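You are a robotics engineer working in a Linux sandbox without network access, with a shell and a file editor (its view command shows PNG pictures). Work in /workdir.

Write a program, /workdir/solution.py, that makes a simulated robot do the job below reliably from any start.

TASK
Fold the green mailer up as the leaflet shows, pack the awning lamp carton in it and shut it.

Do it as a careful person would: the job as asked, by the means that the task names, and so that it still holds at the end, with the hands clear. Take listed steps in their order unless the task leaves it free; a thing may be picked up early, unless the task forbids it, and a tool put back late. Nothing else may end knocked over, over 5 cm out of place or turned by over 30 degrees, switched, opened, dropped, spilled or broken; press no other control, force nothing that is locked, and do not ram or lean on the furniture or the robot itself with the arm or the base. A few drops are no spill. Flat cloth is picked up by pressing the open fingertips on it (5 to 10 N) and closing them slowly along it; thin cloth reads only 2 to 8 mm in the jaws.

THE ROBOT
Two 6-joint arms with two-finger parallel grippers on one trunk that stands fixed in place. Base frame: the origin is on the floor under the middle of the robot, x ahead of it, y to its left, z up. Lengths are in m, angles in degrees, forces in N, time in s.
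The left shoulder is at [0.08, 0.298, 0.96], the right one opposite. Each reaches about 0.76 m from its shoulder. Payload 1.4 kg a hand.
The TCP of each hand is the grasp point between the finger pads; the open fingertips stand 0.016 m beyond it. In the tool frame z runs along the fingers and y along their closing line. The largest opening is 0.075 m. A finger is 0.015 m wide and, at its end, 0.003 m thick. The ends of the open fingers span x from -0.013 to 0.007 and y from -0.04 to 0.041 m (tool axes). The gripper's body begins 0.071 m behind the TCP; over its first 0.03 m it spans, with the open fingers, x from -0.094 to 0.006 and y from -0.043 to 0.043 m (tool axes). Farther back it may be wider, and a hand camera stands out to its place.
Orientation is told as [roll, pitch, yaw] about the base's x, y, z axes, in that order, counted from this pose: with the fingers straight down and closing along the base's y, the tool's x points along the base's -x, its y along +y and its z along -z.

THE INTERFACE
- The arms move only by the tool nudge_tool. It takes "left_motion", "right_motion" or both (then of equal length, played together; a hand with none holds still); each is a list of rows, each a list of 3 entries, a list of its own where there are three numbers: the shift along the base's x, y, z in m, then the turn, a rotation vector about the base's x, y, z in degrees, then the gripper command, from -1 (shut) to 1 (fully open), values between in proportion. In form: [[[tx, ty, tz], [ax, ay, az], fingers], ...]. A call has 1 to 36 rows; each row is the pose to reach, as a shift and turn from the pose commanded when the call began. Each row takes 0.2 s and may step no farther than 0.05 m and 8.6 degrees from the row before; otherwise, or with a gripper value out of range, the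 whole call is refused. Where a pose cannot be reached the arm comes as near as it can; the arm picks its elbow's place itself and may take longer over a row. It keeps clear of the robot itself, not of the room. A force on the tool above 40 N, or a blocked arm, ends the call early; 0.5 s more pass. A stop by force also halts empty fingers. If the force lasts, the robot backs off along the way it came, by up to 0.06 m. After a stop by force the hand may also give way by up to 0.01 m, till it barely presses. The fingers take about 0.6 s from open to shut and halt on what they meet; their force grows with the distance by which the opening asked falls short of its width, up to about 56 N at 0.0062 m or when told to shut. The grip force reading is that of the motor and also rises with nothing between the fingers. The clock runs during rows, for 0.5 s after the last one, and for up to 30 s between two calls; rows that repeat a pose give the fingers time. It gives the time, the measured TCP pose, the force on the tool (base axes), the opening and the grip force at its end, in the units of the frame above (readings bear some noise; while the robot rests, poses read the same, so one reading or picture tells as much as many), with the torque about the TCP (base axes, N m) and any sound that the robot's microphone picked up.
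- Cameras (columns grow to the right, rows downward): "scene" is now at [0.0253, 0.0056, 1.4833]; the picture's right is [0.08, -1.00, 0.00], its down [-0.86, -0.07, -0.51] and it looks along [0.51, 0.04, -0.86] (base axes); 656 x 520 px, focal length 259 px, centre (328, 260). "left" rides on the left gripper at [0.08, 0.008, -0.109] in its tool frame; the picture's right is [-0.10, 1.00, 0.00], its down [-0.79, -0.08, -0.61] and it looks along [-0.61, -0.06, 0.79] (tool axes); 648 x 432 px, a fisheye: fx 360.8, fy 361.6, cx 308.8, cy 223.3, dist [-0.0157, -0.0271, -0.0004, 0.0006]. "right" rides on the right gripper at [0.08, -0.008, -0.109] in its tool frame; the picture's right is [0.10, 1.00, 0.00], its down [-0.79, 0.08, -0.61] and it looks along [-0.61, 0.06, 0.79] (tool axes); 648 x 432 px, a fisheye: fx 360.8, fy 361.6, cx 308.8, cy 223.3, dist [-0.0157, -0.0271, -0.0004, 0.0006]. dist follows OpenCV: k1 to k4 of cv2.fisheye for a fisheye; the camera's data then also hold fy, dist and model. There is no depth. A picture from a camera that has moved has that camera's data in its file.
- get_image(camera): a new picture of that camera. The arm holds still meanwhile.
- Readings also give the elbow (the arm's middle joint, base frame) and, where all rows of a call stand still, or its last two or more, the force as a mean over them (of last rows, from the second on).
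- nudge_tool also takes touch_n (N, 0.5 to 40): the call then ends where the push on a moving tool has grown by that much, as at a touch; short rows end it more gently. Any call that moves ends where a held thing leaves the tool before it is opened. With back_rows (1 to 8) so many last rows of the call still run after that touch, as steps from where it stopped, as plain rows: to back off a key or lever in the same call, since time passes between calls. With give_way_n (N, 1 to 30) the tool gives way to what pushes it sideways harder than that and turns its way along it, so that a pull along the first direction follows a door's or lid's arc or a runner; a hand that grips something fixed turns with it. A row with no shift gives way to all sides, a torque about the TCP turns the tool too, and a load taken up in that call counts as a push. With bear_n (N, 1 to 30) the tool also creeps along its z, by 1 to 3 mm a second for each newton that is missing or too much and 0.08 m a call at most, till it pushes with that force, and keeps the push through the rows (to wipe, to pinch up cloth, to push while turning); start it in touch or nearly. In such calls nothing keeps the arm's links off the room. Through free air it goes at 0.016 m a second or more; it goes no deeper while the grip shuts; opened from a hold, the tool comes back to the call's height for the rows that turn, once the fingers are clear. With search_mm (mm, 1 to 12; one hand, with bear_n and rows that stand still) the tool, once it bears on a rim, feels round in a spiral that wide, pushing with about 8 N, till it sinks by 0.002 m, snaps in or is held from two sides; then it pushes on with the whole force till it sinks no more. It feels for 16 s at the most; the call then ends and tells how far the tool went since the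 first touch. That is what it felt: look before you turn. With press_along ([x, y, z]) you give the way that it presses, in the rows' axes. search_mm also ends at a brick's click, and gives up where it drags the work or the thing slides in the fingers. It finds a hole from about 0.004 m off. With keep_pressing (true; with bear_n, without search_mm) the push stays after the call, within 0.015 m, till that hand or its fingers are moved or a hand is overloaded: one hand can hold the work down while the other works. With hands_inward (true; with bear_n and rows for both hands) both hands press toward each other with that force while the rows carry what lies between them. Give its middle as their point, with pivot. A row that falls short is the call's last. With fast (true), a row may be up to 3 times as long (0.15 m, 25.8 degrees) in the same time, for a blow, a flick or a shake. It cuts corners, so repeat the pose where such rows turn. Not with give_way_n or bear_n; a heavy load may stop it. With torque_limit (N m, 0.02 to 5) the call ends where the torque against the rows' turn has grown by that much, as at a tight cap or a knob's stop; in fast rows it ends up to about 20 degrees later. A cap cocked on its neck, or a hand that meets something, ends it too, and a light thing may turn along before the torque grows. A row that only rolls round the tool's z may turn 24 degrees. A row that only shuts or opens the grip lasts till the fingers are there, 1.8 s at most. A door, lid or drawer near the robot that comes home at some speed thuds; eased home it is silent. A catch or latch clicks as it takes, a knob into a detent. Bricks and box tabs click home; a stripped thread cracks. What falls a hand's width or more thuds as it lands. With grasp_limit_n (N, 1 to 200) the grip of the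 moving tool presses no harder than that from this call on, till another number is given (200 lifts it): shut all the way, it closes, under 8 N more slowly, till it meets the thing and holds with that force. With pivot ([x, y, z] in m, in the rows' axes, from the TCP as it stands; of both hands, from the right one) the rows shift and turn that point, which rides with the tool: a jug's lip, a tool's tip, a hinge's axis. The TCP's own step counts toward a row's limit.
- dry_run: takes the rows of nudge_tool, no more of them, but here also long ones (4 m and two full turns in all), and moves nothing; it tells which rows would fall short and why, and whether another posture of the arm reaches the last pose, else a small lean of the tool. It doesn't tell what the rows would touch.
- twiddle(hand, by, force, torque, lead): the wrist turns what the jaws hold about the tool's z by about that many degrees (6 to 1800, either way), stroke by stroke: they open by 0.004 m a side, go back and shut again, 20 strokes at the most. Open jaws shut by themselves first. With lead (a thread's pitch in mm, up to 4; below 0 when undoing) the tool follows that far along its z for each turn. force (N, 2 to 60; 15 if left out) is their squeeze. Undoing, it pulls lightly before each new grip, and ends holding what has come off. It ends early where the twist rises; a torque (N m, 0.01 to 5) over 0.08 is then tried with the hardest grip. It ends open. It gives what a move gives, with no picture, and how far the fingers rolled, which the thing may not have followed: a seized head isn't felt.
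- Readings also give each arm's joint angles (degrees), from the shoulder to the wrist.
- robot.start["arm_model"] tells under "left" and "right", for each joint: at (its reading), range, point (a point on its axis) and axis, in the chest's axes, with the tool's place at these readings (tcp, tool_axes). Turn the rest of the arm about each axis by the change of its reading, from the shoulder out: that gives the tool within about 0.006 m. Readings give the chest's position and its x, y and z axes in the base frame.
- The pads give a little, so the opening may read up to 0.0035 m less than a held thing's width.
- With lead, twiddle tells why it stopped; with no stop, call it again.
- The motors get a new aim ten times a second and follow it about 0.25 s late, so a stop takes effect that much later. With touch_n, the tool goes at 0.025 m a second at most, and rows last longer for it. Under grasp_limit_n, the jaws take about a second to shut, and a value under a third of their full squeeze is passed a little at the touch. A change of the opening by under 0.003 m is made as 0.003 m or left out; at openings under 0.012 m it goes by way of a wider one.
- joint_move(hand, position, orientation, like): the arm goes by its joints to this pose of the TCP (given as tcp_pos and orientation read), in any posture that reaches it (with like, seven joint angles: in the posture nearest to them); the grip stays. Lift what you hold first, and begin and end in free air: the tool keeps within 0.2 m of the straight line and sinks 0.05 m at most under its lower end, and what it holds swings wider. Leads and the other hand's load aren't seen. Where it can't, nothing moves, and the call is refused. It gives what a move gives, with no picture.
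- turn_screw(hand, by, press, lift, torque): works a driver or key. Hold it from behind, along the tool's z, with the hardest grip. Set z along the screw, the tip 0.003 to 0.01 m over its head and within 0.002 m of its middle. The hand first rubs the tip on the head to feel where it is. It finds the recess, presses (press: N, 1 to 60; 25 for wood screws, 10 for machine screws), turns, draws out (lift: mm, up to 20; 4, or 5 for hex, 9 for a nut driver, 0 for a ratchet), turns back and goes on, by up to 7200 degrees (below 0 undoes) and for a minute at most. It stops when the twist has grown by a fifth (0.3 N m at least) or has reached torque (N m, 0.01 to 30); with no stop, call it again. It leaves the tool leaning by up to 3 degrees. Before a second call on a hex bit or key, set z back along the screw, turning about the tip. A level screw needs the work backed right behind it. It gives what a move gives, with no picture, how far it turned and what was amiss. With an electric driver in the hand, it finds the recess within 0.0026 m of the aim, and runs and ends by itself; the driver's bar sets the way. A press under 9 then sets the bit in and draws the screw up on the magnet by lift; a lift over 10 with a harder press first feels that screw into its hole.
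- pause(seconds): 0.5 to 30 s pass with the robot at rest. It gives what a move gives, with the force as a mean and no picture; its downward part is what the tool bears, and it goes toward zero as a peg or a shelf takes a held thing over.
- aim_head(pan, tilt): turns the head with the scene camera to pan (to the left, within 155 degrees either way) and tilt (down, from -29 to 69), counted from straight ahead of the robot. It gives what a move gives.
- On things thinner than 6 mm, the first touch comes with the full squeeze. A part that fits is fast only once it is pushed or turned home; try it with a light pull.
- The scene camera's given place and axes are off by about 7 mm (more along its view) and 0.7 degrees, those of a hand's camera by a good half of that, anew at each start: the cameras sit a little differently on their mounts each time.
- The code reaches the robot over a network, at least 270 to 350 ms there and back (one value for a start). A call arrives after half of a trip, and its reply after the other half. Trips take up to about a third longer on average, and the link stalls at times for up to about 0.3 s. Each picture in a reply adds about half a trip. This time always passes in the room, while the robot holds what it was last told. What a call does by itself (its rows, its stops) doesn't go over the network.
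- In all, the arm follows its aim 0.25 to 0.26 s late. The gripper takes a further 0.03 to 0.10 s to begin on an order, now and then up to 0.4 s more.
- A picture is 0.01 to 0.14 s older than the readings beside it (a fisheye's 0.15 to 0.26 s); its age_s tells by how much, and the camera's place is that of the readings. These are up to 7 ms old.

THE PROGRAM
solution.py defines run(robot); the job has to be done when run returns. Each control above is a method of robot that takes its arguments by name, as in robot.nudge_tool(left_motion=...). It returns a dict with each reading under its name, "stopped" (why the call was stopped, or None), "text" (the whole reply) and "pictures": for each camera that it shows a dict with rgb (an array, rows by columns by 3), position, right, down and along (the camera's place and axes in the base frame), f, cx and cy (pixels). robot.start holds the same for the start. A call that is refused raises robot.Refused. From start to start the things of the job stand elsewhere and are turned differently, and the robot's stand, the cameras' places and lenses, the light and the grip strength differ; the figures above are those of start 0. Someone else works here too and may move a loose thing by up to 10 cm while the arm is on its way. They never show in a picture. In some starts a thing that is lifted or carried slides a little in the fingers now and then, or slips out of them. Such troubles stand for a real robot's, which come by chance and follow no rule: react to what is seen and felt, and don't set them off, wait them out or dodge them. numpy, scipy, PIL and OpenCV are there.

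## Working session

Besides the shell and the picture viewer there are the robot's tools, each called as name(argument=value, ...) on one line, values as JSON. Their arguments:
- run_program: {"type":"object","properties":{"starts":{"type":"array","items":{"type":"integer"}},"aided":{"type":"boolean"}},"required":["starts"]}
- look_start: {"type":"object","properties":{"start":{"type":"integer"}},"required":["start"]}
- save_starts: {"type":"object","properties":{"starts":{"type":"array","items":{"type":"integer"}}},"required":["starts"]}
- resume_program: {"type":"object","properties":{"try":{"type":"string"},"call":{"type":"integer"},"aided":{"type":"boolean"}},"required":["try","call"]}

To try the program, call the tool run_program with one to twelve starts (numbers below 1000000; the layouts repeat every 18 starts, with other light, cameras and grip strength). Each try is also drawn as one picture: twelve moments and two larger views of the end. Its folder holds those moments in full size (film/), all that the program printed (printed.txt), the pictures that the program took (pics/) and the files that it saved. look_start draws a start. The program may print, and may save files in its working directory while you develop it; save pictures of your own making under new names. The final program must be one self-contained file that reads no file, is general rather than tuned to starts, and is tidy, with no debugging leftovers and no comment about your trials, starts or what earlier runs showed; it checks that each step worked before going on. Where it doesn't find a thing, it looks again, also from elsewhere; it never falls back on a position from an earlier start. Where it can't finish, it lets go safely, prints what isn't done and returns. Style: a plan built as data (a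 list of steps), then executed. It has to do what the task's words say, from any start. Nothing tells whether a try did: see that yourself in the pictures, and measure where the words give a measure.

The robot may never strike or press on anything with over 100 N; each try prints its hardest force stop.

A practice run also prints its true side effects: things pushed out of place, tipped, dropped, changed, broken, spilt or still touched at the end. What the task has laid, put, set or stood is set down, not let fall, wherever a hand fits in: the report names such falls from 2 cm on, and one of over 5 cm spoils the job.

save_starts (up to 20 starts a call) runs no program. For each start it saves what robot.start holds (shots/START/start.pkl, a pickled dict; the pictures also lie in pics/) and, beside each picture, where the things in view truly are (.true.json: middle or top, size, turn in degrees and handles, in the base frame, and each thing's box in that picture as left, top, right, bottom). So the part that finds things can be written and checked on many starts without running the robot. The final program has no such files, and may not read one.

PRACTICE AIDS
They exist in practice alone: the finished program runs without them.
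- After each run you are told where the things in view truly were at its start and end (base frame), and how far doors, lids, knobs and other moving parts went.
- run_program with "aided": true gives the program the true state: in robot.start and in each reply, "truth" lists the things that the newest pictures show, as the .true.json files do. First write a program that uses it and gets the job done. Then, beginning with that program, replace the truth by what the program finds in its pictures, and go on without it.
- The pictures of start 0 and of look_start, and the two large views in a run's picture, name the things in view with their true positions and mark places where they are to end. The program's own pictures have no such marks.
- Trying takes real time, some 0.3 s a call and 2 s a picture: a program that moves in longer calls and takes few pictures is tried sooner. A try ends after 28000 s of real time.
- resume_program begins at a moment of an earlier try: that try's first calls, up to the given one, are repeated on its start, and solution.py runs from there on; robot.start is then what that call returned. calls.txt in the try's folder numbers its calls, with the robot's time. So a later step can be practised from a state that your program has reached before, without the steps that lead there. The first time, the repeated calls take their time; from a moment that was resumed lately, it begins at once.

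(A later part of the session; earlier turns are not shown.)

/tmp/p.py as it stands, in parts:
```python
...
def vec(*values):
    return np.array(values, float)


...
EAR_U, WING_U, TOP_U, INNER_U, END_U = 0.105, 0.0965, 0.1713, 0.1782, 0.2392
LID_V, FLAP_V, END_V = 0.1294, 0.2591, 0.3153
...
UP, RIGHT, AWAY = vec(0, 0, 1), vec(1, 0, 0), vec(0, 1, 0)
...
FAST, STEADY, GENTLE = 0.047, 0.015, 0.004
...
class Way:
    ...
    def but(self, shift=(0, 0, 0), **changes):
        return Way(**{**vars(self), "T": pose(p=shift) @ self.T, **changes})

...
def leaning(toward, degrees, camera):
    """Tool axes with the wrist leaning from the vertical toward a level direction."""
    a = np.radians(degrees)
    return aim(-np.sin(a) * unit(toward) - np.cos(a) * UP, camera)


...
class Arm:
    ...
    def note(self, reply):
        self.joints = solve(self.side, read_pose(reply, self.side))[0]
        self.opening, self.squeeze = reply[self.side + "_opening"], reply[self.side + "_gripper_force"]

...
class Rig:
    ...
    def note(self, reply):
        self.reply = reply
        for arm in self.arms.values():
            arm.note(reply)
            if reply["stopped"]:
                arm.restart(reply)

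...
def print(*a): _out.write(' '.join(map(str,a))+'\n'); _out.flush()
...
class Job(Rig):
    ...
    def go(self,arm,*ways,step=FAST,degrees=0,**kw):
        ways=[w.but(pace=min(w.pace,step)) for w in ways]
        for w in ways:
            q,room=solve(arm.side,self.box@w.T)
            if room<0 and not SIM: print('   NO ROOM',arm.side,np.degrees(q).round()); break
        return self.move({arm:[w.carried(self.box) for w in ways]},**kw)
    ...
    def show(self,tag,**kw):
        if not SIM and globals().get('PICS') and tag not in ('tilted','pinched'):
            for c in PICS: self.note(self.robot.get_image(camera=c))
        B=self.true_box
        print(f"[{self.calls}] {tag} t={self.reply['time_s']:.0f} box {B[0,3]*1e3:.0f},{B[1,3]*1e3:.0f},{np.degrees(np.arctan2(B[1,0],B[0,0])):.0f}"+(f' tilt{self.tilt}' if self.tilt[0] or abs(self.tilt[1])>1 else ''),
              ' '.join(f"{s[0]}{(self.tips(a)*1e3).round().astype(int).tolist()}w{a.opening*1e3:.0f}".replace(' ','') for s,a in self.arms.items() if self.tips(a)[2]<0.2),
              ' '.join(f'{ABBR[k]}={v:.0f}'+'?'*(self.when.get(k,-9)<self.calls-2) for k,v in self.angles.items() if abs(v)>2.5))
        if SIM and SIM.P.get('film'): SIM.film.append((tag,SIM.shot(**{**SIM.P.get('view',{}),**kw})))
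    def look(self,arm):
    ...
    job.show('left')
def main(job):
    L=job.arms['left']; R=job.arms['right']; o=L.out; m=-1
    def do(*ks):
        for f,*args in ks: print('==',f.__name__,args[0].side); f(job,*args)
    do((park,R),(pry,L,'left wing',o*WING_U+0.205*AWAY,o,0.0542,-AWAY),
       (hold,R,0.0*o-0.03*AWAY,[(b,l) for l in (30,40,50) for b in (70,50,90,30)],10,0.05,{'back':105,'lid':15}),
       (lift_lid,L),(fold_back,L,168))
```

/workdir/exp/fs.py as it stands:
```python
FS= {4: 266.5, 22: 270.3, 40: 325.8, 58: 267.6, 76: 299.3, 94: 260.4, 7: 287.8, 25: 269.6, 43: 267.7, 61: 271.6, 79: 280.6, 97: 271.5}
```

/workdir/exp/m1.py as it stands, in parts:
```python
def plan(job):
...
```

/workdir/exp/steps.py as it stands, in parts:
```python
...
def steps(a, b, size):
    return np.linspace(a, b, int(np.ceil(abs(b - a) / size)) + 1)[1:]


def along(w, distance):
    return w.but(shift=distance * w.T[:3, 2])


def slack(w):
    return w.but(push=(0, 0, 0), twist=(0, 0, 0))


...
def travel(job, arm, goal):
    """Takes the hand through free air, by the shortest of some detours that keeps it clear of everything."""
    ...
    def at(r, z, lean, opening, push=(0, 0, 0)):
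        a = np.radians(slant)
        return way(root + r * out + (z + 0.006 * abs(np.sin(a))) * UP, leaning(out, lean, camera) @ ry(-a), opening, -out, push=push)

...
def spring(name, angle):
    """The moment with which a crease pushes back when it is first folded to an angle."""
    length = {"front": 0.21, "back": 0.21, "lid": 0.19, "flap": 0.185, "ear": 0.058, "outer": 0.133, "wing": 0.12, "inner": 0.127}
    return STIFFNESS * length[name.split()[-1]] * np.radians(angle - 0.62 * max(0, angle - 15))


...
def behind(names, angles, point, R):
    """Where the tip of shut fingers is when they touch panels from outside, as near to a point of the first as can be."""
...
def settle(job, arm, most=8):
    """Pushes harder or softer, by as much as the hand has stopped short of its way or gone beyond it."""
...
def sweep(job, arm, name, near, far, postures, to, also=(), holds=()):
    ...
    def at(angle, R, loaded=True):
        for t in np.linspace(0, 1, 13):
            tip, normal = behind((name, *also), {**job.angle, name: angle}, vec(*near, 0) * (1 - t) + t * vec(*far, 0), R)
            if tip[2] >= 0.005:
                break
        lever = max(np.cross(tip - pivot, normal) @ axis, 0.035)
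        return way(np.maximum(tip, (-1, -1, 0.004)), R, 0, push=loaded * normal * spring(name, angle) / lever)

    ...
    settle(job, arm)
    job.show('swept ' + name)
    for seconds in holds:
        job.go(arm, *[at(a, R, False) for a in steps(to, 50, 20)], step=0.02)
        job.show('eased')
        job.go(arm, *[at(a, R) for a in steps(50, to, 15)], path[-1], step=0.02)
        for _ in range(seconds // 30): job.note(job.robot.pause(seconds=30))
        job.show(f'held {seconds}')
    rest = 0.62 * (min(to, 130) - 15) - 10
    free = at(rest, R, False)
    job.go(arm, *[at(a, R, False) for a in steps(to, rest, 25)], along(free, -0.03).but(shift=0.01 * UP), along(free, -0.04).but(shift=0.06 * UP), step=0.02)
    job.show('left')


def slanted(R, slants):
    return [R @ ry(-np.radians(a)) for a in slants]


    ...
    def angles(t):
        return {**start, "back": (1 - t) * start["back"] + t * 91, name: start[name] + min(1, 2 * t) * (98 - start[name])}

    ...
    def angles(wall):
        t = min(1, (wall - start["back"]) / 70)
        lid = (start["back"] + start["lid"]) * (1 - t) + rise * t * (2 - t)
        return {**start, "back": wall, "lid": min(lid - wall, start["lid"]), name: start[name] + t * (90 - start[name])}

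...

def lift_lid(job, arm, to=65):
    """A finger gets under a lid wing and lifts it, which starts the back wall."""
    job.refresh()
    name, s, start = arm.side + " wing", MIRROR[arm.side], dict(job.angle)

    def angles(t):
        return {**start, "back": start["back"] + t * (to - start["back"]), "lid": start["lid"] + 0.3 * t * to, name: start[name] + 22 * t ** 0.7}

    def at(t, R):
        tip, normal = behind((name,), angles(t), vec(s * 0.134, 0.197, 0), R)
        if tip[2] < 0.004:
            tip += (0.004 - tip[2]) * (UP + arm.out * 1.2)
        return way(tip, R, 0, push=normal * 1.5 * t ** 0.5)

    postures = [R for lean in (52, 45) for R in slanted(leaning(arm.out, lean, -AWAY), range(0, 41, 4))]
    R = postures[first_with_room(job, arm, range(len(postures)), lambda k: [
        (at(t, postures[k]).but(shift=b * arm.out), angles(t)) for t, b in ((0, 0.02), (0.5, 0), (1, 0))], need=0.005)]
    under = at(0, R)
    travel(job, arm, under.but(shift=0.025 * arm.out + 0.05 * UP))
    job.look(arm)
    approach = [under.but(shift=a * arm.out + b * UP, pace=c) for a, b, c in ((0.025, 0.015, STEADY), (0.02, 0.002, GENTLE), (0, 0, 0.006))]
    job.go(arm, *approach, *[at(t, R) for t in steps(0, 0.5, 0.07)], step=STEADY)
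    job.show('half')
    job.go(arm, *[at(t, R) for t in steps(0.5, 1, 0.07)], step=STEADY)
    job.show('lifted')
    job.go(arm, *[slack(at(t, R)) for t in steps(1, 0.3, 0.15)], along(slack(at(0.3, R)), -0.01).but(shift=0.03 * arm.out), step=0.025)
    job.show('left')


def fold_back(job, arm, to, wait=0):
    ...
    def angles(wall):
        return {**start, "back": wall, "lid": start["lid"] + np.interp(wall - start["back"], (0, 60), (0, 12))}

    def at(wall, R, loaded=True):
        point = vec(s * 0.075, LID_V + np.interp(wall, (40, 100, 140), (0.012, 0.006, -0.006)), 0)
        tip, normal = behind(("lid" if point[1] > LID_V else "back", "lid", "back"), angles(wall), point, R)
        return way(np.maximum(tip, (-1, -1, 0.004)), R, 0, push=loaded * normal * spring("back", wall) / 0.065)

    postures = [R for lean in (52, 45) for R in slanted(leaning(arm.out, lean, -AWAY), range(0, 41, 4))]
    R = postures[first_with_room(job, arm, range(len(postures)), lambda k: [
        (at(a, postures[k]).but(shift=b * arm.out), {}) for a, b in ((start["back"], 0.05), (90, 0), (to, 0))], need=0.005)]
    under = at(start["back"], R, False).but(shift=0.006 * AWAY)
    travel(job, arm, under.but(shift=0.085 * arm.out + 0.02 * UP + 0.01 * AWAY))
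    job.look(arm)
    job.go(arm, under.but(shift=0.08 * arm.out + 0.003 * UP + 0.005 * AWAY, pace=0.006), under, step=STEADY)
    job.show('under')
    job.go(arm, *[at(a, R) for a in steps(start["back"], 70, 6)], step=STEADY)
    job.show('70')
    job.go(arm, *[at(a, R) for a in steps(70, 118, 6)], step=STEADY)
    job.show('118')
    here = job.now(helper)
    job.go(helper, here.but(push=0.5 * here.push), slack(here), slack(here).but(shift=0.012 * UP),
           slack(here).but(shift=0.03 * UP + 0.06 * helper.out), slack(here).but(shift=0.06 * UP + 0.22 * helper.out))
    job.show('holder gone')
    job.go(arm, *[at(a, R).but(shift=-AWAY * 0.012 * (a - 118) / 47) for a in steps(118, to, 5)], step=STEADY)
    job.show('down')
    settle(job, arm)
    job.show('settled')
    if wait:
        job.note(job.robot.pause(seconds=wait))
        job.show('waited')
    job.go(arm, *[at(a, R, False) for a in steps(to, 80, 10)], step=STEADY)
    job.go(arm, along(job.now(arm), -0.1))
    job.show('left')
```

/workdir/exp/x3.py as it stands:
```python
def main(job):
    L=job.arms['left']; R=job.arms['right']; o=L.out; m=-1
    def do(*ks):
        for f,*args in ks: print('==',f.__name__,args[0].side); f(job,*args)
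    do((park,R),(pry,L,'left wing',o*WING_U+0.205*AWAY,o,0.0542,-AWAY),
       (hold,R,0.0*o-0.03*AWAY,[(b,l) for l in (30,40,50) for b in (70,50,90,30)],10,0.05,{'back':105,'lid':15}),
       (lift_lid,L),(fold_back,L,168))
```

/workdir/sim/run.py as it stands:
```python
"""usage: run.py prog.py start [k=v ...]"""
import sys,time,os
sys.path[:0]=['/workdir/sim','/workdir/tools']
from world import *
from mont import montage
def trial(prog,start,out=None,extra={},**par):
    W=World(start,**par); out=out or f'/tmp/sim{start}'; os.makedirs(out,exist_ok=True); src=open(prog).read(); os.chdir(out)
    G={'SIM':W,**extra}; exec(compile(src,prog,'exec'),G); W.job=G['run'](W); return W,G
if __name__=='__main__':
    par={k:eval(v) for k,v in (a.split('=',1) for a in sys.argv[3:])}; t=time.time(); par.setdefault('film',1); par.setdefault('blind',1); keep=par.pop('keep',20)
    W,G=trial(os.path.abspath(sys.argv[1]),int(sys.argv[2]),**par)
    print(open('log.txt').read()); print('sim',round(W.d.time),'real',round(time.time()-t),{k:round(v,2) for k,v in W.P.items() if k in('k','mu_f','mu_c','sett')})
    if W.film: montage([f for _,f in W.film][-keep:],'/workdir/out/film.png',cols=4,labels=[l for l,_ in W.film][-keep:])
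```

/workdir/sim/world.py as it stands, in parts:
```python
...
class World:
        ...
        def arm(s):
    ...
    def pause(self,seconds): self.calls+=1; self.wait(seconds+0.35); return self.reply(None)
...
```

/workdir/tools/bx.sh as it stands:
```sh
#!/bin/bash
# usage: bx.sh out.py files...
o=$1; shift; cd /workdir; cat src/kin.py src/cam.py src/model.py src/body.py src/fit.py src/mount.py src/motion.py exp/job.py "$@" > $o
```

View /workdir/out/film.png

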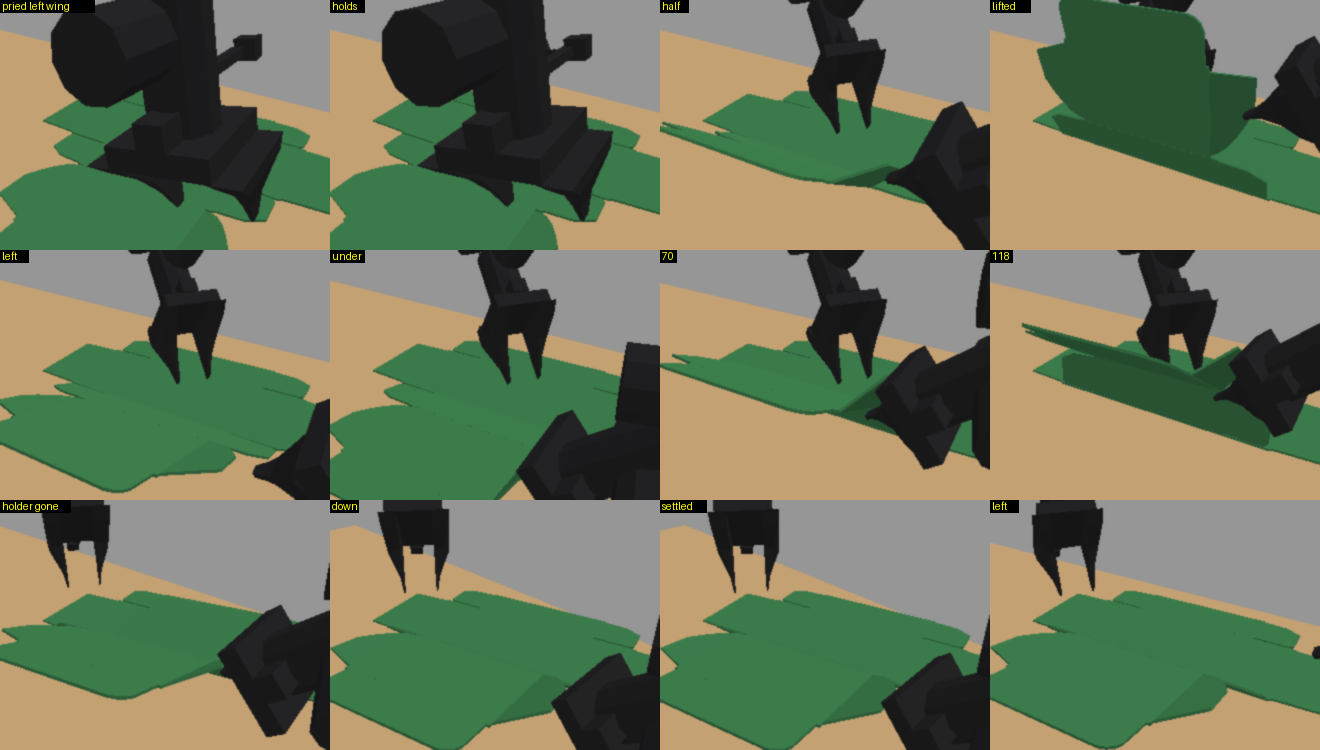

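```bash
cd /workdir && python3 - <<'E'
s=open('exp/steps.py').read()
s=s.replace('def lift_lid(job, arm, to=65)','def lift_lid(job, arm, to=108)')
s=s.replace('"lid": start["lid"] + 0.3 * t * to, name: start[name] + 22 * t ** 0.7}','"lid": start["lid"] + 0.24 * t * to, name: start[name] + 30 * t ** 0.5}')
s=s.replace("vec(s * 0.134, 0.197, 0), R)","vec(s * 0.13, 0.182, 0), R)")
s=s.replace("normal * 1.5 * t ** 0.5","normal * 2.2 * t ** 0.6")
s=s.replace("steps(0, 0.5, 0.07)","steps(0, 0.5, 0.05)").replace("steps(0.5, 1, 0.07)","steps(0.5, 1, 0.05)")
s=s.replace("steps(1, 0.3, 0.15)], along(slack(at(0.3, R)), -0.01).but(shift=0.03 * arm.out)","steps(1, 0.4, 0.1)], slack(at(0.4, R)).but(shift=0.04 * arm.out)")
s=s.replace('''        point = vec(s * 0.075, LID_V + np.interp(wall, (40, 100, 140), (0.012, 0.006, -0.006)), 0)
        tip, normal = behind(("lid" if point[1] > LID_V else "back", "lid", "back"), angles(wall), point, R)''','''        tip, normal = behind(("back", "lid"), angles(wall), vec(s * 0.07, LID_V - 0.009, 0), R)''')
s=s.replace('''        return {**start, "back": wall, "lid": start["lid"] + np.interp(wall - start["back"], (0, 60), (0, 12))}''','''        return {**start, "back": wall}''')
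s=s.replace('''    job.go(arm, *[at(a, R) for a in steps(start["back"], 70, 6)], step=STEADY)
    job.show('70')
    job.go(arm, *[at(a, R) for a in steps(70, 118, 6)], step=STEADY)
    job.show('118')''','''    job.go(arm, *[at(a, R) for a in steps(start["back"], 95, 6)], step=STEADY)
    job.show('95')
    job.go(arm, *[at(a, R) for a in steps(95, 135, 6)], step=STEADY)
    job.show('135')
    settle(job, arm)''').replace("0.012 * (a - 118) / 47) for a in steps(118, to, 5)","0.008 * (a - 135) / 30) for a in steps(135, to, 5)")
open('exp/steps.py','w').write(s)
E
tools/bx.sh /tmp/p.py exp/steps.py exp/x3.py && python3 sim/run.py /tmp/p.py 13 keep=12 "view=dict(eye=(-.25,.5,.35),at=(0,.06,.06))"
```

```text
== park right
== pry left
   option 1 of 11 0.038
[8] tilted t=14 box 306,182,-85 l[-118,201,21]w50 LW=41
[9] pried left wing t=16 box 305,179,-86 l[-138,204,77]w75 LW=15
== hold right
   option 9 of 12 0.0
   force 6.7
[12] holds t=25 box 305,179,-87 l[-138,204,77]w75 r[0,-30,8]w50 LW=16
== lift_lid left
   travel spare 0.0 [np.float64(0.06), np.float64(-0.008)]
[15] half t=36 box 305,179,-87 l[-129,111,101]w0 r[-1,-30,8]w50 back=51 lid=10 LW=44
[16] lifted t=39 box 305,179,-86 l[-122,1,82]w0 r[-1,-29,8]w50 back=102 lid=21 LW=60
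[17] left t=41 box 305,180,-86 l[-166,133,94]w0 r[-1,-29,8]w50 back=46 lid=4 LW=28
== fold_back left
   option 3 of 22 0.006
[20] under t=47 box 305,180,-87 l[-76,143,13]w0 r[-2,-29,8]w50 back=37 LW=66
[21] 95 t=49 box 302,181,-85 tilt(2, 3) l[-78,87,47]w0 r[-3,-28,10]w50 back=83 lid=-35 LBE=6 LW=68
[22] 135 t=52 box 296,182,-83 l[-77,65,40]w0 r[-4,-27,8]w50 back=106 lid=-13 LBE=5 LW=34
   settle 9.4 mm 3.8 + 2.2 N
[24] holder gone t=56 box 224,118,-62 tilt(2, 4) l[-73,149,38]w0 r[173,-21,62]w50 back=57 lid=-14 LW=35
[25] down t=58 box 219,108,-60 l[-83,141,10]w0 r[166,-17,62]w50 back=52 lid=-16 LW=33
   settle -8.1 mm 4.5 + 0.0 N
[25] settled t=58 box 219,108,-60 l[-83,141,10]w0 r[166,-17,62]w50 back=52 lid=-16 LW=33
[27] left t=62 box 241,104,-69 l[-166,203,110]w0 r[155,-9,62]w50 back=49 lid=-18 LW=32

sim 63 real 8 {'k': 1.32, 'mu_f': 0.96, 'mu_c': 0.57, 'sett': 0.57}
```

View /workdir/out/film.png

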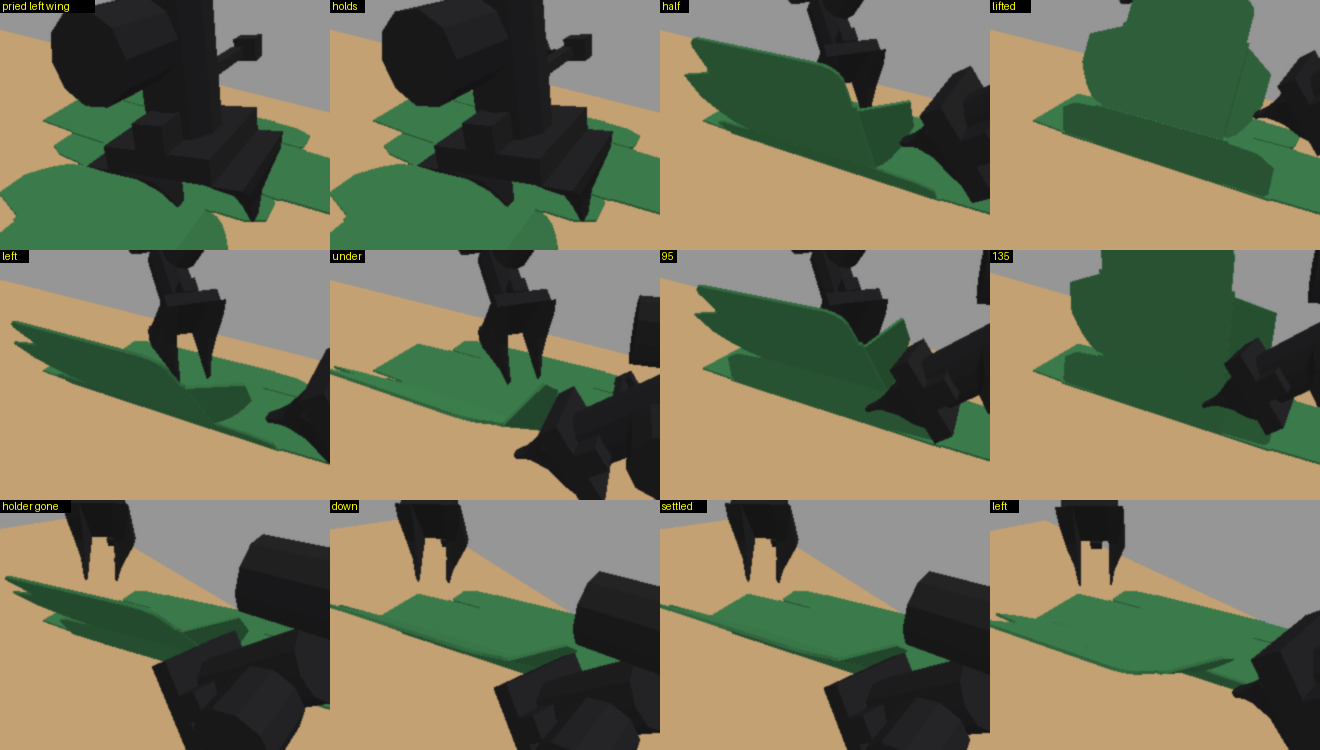

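```bash
cd /workdir && python3 - <<'E'
s=open('exp/steps.py').read()
a=s.index('    under = at(start["back"], R, False).but(shift=0.006 * AWAY)'); b=s.index("    if wait:\n        job.note(job.robot.pause(seconds=wait))")
s=s[:a]+'''    under = at(start["back"], R, False)
    under = under.but(shift=0.075 * AWAY - (under.T[2, 3] - 0.022) * UP)
    travel(job, arm, under.but(shift=0.07 * arm.out + 0.02 * UP))
    job.look(arm)
    job.go(arm, under, step=STEADY)
    job.show('under')
    job.go(arm, at(75, R), *[at(a, R) for a in steps(75, 95, 6)], step=STEADY)
    job.show('95')
    job.go(arm, *[at(a, R) for a in steps(95, 135, 6)], step=STEADY)
    job.show('135')
    job.go(arm, *[at(a, R) for a in steps(135, to, 5)], step=STEADY)
    job.show('down')
    for _ in range(2):
        settle(job, arm, 4)
        job.show('settled')
'''+s[b:]
s=s.replace('vec(s * 0.07, LID_V - 0.009, 0)','vec(s * 0.07, LID_V - 0.006, 0)').replace('normal * spring("back", wall) / 0.065','normal * spring("back", wall) / 0.05')
open('exp/steps.py','w').write(s)
E
tools/bx.sh /tmp/p.py exp/steps.py exp/x3.py && python3 sim/run.py /tmp/p.py 13 keep=8 "view=dict(eye=(.45,.3,.3),at=(0,.06,.08))"
```

```text
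== park right
== pry left
   option 1 of 11 0.038
[8] tilted t=14 box 306,182,-85 l[-118,201,21]w50 LW=41
[9] pried left wing t=16 box 305,179,-86 l[-138,204,77]w75 LW=15
== hold right
   option 9 of 12 0.0
   force 6.7
[12] holds t=25 box 305,179,-87 l[-138,204,77]w75 r[0,-30,8]w50 LW=16
== lift_lid left
   travel spare 0.0 [np.float64(0.06), np.float64(-0.008)]
[15] half t=36 box 305,179,-87 l[-129,111,101]w0 r[-1,-30,8]w50 back=51 lid=10 LW=44
[16] lifted t=39 box 305,179,-86 l[-122,1,82]w0 r[-1,-29,8]w50 back=102 lid=21 LW=60
[17] left t=41 box 305,180,-86 l[-166,133,94]w0 r[-1,-29,8]w50 back=46 lid=4 LW=28
== fold_back left
   option 2 of 22 0.006
[20] under t=46 box 305,180,-86 l[-70,208,13]w0 r[-2,-29,8]w50 back=45 LW=26
[21] 95 t=49 box 304,181,-86 l[-67,71,54]w0 r[-2,-29,8]w50 back=95 lid=9 LW=27
[22] 135 t=51 box 301,182,-84 l[-67,50,49]w0 r[-2,-29,8]w50 back=118 lid=-7 LW=26
[23] down t=54 box 299,183,-84 l[-66,39,36]w0 r[-2,-28,8]w50 back=138 lid=-39 LBE=-6 LW=26 RBE=-6
   settle 21.9 mm 5.9 + 4.0 N
[24] settled t=55 box 299,183,-84 l[-66,40,33]w0 r[-3,-28,8]w50 back=139 lid=-42 LBE=-7 LW=26 RBE=-7
   settle 19.4 mm 9.9 + 4.0 N
[25] settled t=57 box 299,183,-83 l[-65,41,31]w0 r[-3,-28,8]w50 back=140 lid=-44 LBE=-9 LW=26 RBE=-9
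[27] left t=61 box 298,184,-83 l[-138,95,113]w0 r[-3,-27,8]w50 back=75 lid=-16 LW=30

sim 61 real 8 {'k': 1.32, 'mu_f': 0.96, 'mu_c': 0.57, 'sett': 0.57}
```

View /workdir/out/film.png

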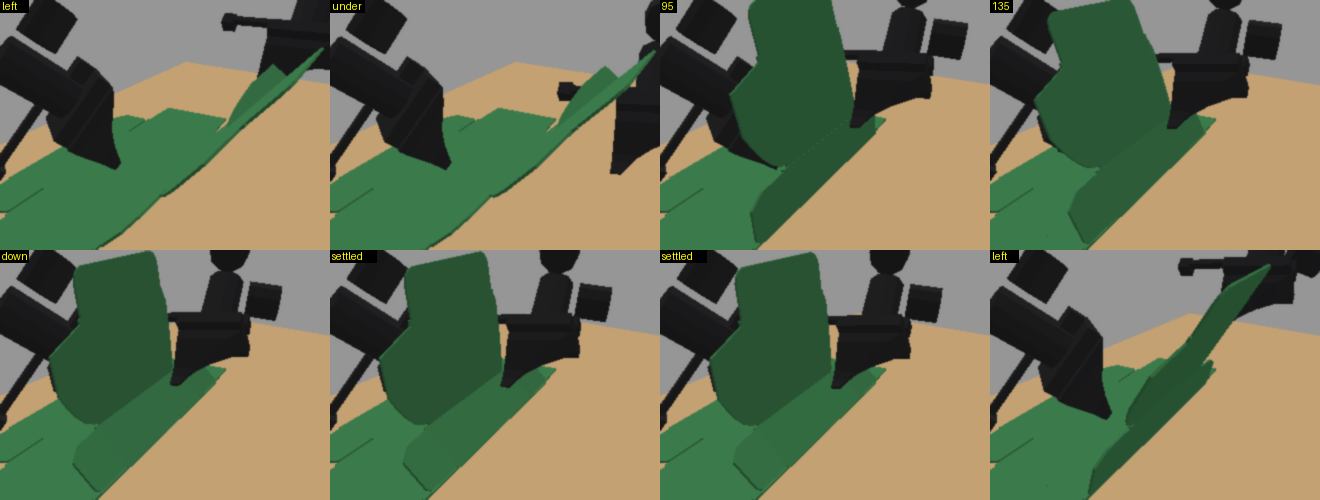

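```bash
cd /workdir && cat exp/fs.py && cat > exp/x4.py <<'E'
PICS=('scene',)
def main(job):
    x=job.box[0,3]; P=plan(job); L=job.arms['left']; R=job.arms['right']; o=L.out; m=-1; across=P[10][3]
    f0=job.robot.start['pictures']['scene']['f']; st=globals().get('ST') or min(FS,key=lambda k:abs(FS[k]-f0))
    def do(*ks):
        for k in ks:
            f,*args=P[k] if isinstance(k,int) else k; print('==',k if isinstance(k,int) else '',f.__name__,args[0].side); f(job,*args)
    wingpry=(pry,L,'left wing',o*WING_U+0.205*AWAY,o,0.0542,-AWAY)
    if abs(x-0.32)<0.004:
        do(0,wingpry,(hold,R,-0.03*o+0.05*AWAY,across),(sweep,L,'left wing',(m*0.135,0.205),(m*0.150,0.205),slanted(leaning(o,40,-AWAY),range(0,41,4)),176,(),(30,)),(let_go,R))
    elif x<0.4:
        do(0,wingpry,(hold,R,0.0*o-0.03*AWAY,[(b,l) for l in (30,40,50) for b in (70,50,90,30)],10,0.05,{'back':105,'lid':15}),(lift_lid,L),(fold_back,L,165,30),(let_go,R))
    elif st==4: do(0,8,(hold,R,-0.04*o+0.02*AWAY,across),(*P[11][:-1],168,(),(30,90)),(let_go,R))
    else: do(0,9,(hold,R,-0.04*o+0.0*AWAY,across),13,24,(park,L),(let_go,R))
E
sed -i 's/^    rest = 0.62 \* (min(to, 130) - 15) - 10/    rest = 0.59 * (min(to, 140) - 15) - 10/' exp/steps.py
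python3 - <<'E'
s=open('/workdir/exp/m1.py').read(); open('/workdir/exp/m1p.py','w').write(s[:s.index('def main')])
E
tools/bx.sh /tmp/p.py exp/steps.py exp/fs.py exp/m1p.py exp/x4.py && (python3 sim/run.py /tmp/p.py 4 film=0 blind=0 | cut -c1-150 | tail -22; echo 'ST=22' > /tmp/st.py;  tools/bx.sh /tmp/q.py exp/steps.py exp/fs.py exp/m1p.py /tmp/st.py exp/x4.py; python3 sim/run.py /tmp/q.py 4 film=0 | cut -c1-150 | tail -14;  python3 sim/run.py /tmp/p.py 16 film=0 | cut -c1-150 | tail -14; python3 sim/run.py /tmp/p.py 2 film=0 | cut -c1-150 | tail -24)
```

```text
FS= {4: 266.5, 22: 270.3, 40: 325.8, 58: 267.6, 76: 299.3, 94: 260.4, 7: 287.8, 25: 269.6, 43: 267.7, 61: 271.6, 79: 280.6, 97: 271.5}
   look left 114 0.21 [-2.   0.8  0.2 -0.4 -3.4  0.9] moved [ 1.4 -3.4 -6.7]
   look left 93 0.21 [-2.   0.8  0.2 -0.5 -3.3  1. ] moved [ 0.2 -0.1 -0.1]
[8] tilted t=15 box 424,78,-110 l[-40,-91,24]w59 front=40
[9] pried front t=18 box 427,77,-110 l[-41,-107,78]w75 front=14
==  hold right
   force 10
   look right 179 0.18 [-1.1 -0.1 -0.   1.6 -2.7  4. ] moved [ 6.  -5.2  0.8]
[12] holds t=25 box 427,77,-110 l[-41,-107,78]w75 r[40,21,6]w0 front=14
==  sweep left
   option 1 of 5 0.026
   look left 117 0.29 [-2.1  0.6  0.6 -0.6 -3.3  1.1] moved [ 0.1 -2.3 -1.1]
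[15] sweep front t=36 box 429,77,-111 l[-38,-31,19]w0 r[40,21,6]w0 front=156 LFE=-61 RFE=-61
   settle 6.3 mm 6.9 + 3.1 N
[16] swept front t=38 box 429,76,-111 l[-38,-30,18]w0 r[40,20,6]w0 front=158 LFE=-68 RFE=-68
[17] eased t=40 box 429,76,-111 l[-37,-106,26]w0 r[40,20,6]w0 front=82 LFE=-32 RFE=-32
[19] held 30 t=74 box 434,75,-112 l[-37,-26,21]w0 r[39,17,6]w0 front=156 LFE=-64 RFE=-64
[20] eased t=76 box 434,75,-112 l[-34,-112,26]w0 r[39,17,6]w0 front=82 LFE=-31 RFE=-31
[24] held 90 t=170 box 450,68,-115 l[-32,-65,11]w0 r[37,4,6]w0 front=117 LFE=-31 RFE=-31
[25] left t=172 box 450,68,-115 l[-27,-137,135]w0 r[37,4,6]w0 front=82 LFE=-30 RFE=-30
==  let_go right

sim 175 real 35 {'k': 1.37, 'mu_f': 0.85, 'mu_c': 0.6, 'sett': 0.56}
[15] sweep left outer t=34 box 422,85,-111 l[-112,-29,49]w0 r[39,0,6]w0 LO=91 LT=7 LI=14
   settle 4.5 mm 2.3 + 1.1 N
[16] swept left outer t=36 box 422,85,-111 l[-109,-29,49]w0 r[39,0,6]w0 LO=94 LT=7 LI=14
[17] left t=39 box 422,85,-111 l[-197,-38,97]w0 r[39,0,6]w0 LO=45 LT=7 LI=14
== 24 roll left
[20] over t=46 box 422,85,-111 l[-85,-32,58]w52 r[39,0,6]w0 LO=94 LT=50 LI=40
[21] half t=49 box 422,85,-110 l[-90,-32,38]w39 r[38,0,6]w0 LO=90 LT=76 LI=60
   TEXT 22 click
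[22] squeezed t=52 box 422,85,-111 l[-106,-36,18]w8 r[38,0,6]w0 LO=89 LT=92 LI=92
[23] rolled t=54 box 422,85,-111 l[-105,-35,87]w35 r[38,0,6]w0 LO=90 LT=90 LI=90
==  park left
==  let_go right

sim 59 real 8 {'k': 1.37, 'mu_f': 0.85, 'mu_c': 0.6, 'sett': 0.56}
==  hold right
   option 1 of 12 0.035
   force 8.9
[12] holds t=25 box 319,160,-65 l[-135,205,76]w75 r[29,49,6]w0 LW=17
==  sweep left
[15] sweep left wing t=36 box 321,161,-67 l[-64,204,11]w0 r[29,50,6]w0 LW=168
   settle 3.3 mm 4.6 + 1.0 N
[16] swept left wing t=37 box 321,161,-67 l[-64,204,10]w0 r[29,50,6]w0 LW=171
[17] eased t=39 box 321,161,-67 l[-131,199,27]w0 r[28,50,6]w0 LW=91
[19] held 30 t=73 box 321,161,-67 l[-61,200,10]w0 r[28,50,6]w0 LW=172
[20] left t=75 box 321,161,-67 l[-149,199,124]w0 r[28,50,6]w0 LW=91
==  let_go right

sim 78 real 12 {'k': 1.14, 'mu_f': 0.83, 'mu_c': 0.46, 'sett': 0.57}
[9] pried left wing t=16 box 340,133,-79 l[-136,205,78]w75 LW=14
==  hold right
   option 11 of 12 0.002
   force 7.3
[12] holds t=25 box 340,134,-79 l[-136,205,79]w75 r[0,-30,8]w50 LW=15
==  lift_lid left
[15] half t=34 box 341,134,-79 l[-127,110,104]w0 r[-1,-30,8]w50 back=52 lid=7 LW=48
[16] lifted t=37 box 340,134,-79 l[-121,-10,85]w0 r[-1,-29,8]w50 back=24 LW=28
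[17] left t=39 box 340,134,-79 l[-169,134,95]w0 r[-2,-29,8]w50 back=24 LW=26
==  fold_back left
   travel spare -0.011 [np.float64(0.04), np.float64(0.026)]
[20] under t=44 box 339,133,-80 l[-78,215,16]w0 r[-3,-28,8]w50 back=17 LW=56
[21] 95 t=47 box 339,132,-80 l[-85,93,84]w0 r[-4,-27,8]w50 back=98 lid=-50 LW=52
[22] 135 t=49 box 339,131,-80 l[-76,36,49]w0 r[-4,-27,8]w50 back=130 lid=-45 LW=28
[23] down t=52 box 336,132,-79 l[-70,23,32]w0 r[-5,-27,8]w50 back=151 lid=-52 LBE=-41 LW=27 RBE=-56
   settle 12.1 mm 5.8 + 4.0 N
[24] settled t=53 box 334,132,-78 l[-68,22,29]w0 r[-5,-26,8]w50 back=155 lid=-58 LBE=-41 LW=26 RBE=-66
   settle 7.5 mm 9.8 + 2.6 N
[25] settled t=54 box 334,132,-78 l[-68,22,28]w0 r[-5,-26,8]w50 back=155 lid=-59 LBE=-41 LW=26 RBE=-68
[26] waited t=85 box 333,131,-78 l[-69,23,24]w0 r[-7,-24,8]w50 back=159 lid=-64 LBE=-39 LW=26 RBE=-76
[28] left t=89 box 332,131,-78 l[-148,101,117]w0 r[-7,-23,8]w50 back=83 lid=-51 LBE=-16 LW=28 RBE=-36
==  let_go right

sim 92 real 12 {'k': 0.96, 'mu_f': 0.79, 'mu_c': 0.57, 'sett': 0.56}
```

```bash
cd /workdir && cp /tmp/p.py solution.py
```

```text
(no output)
```

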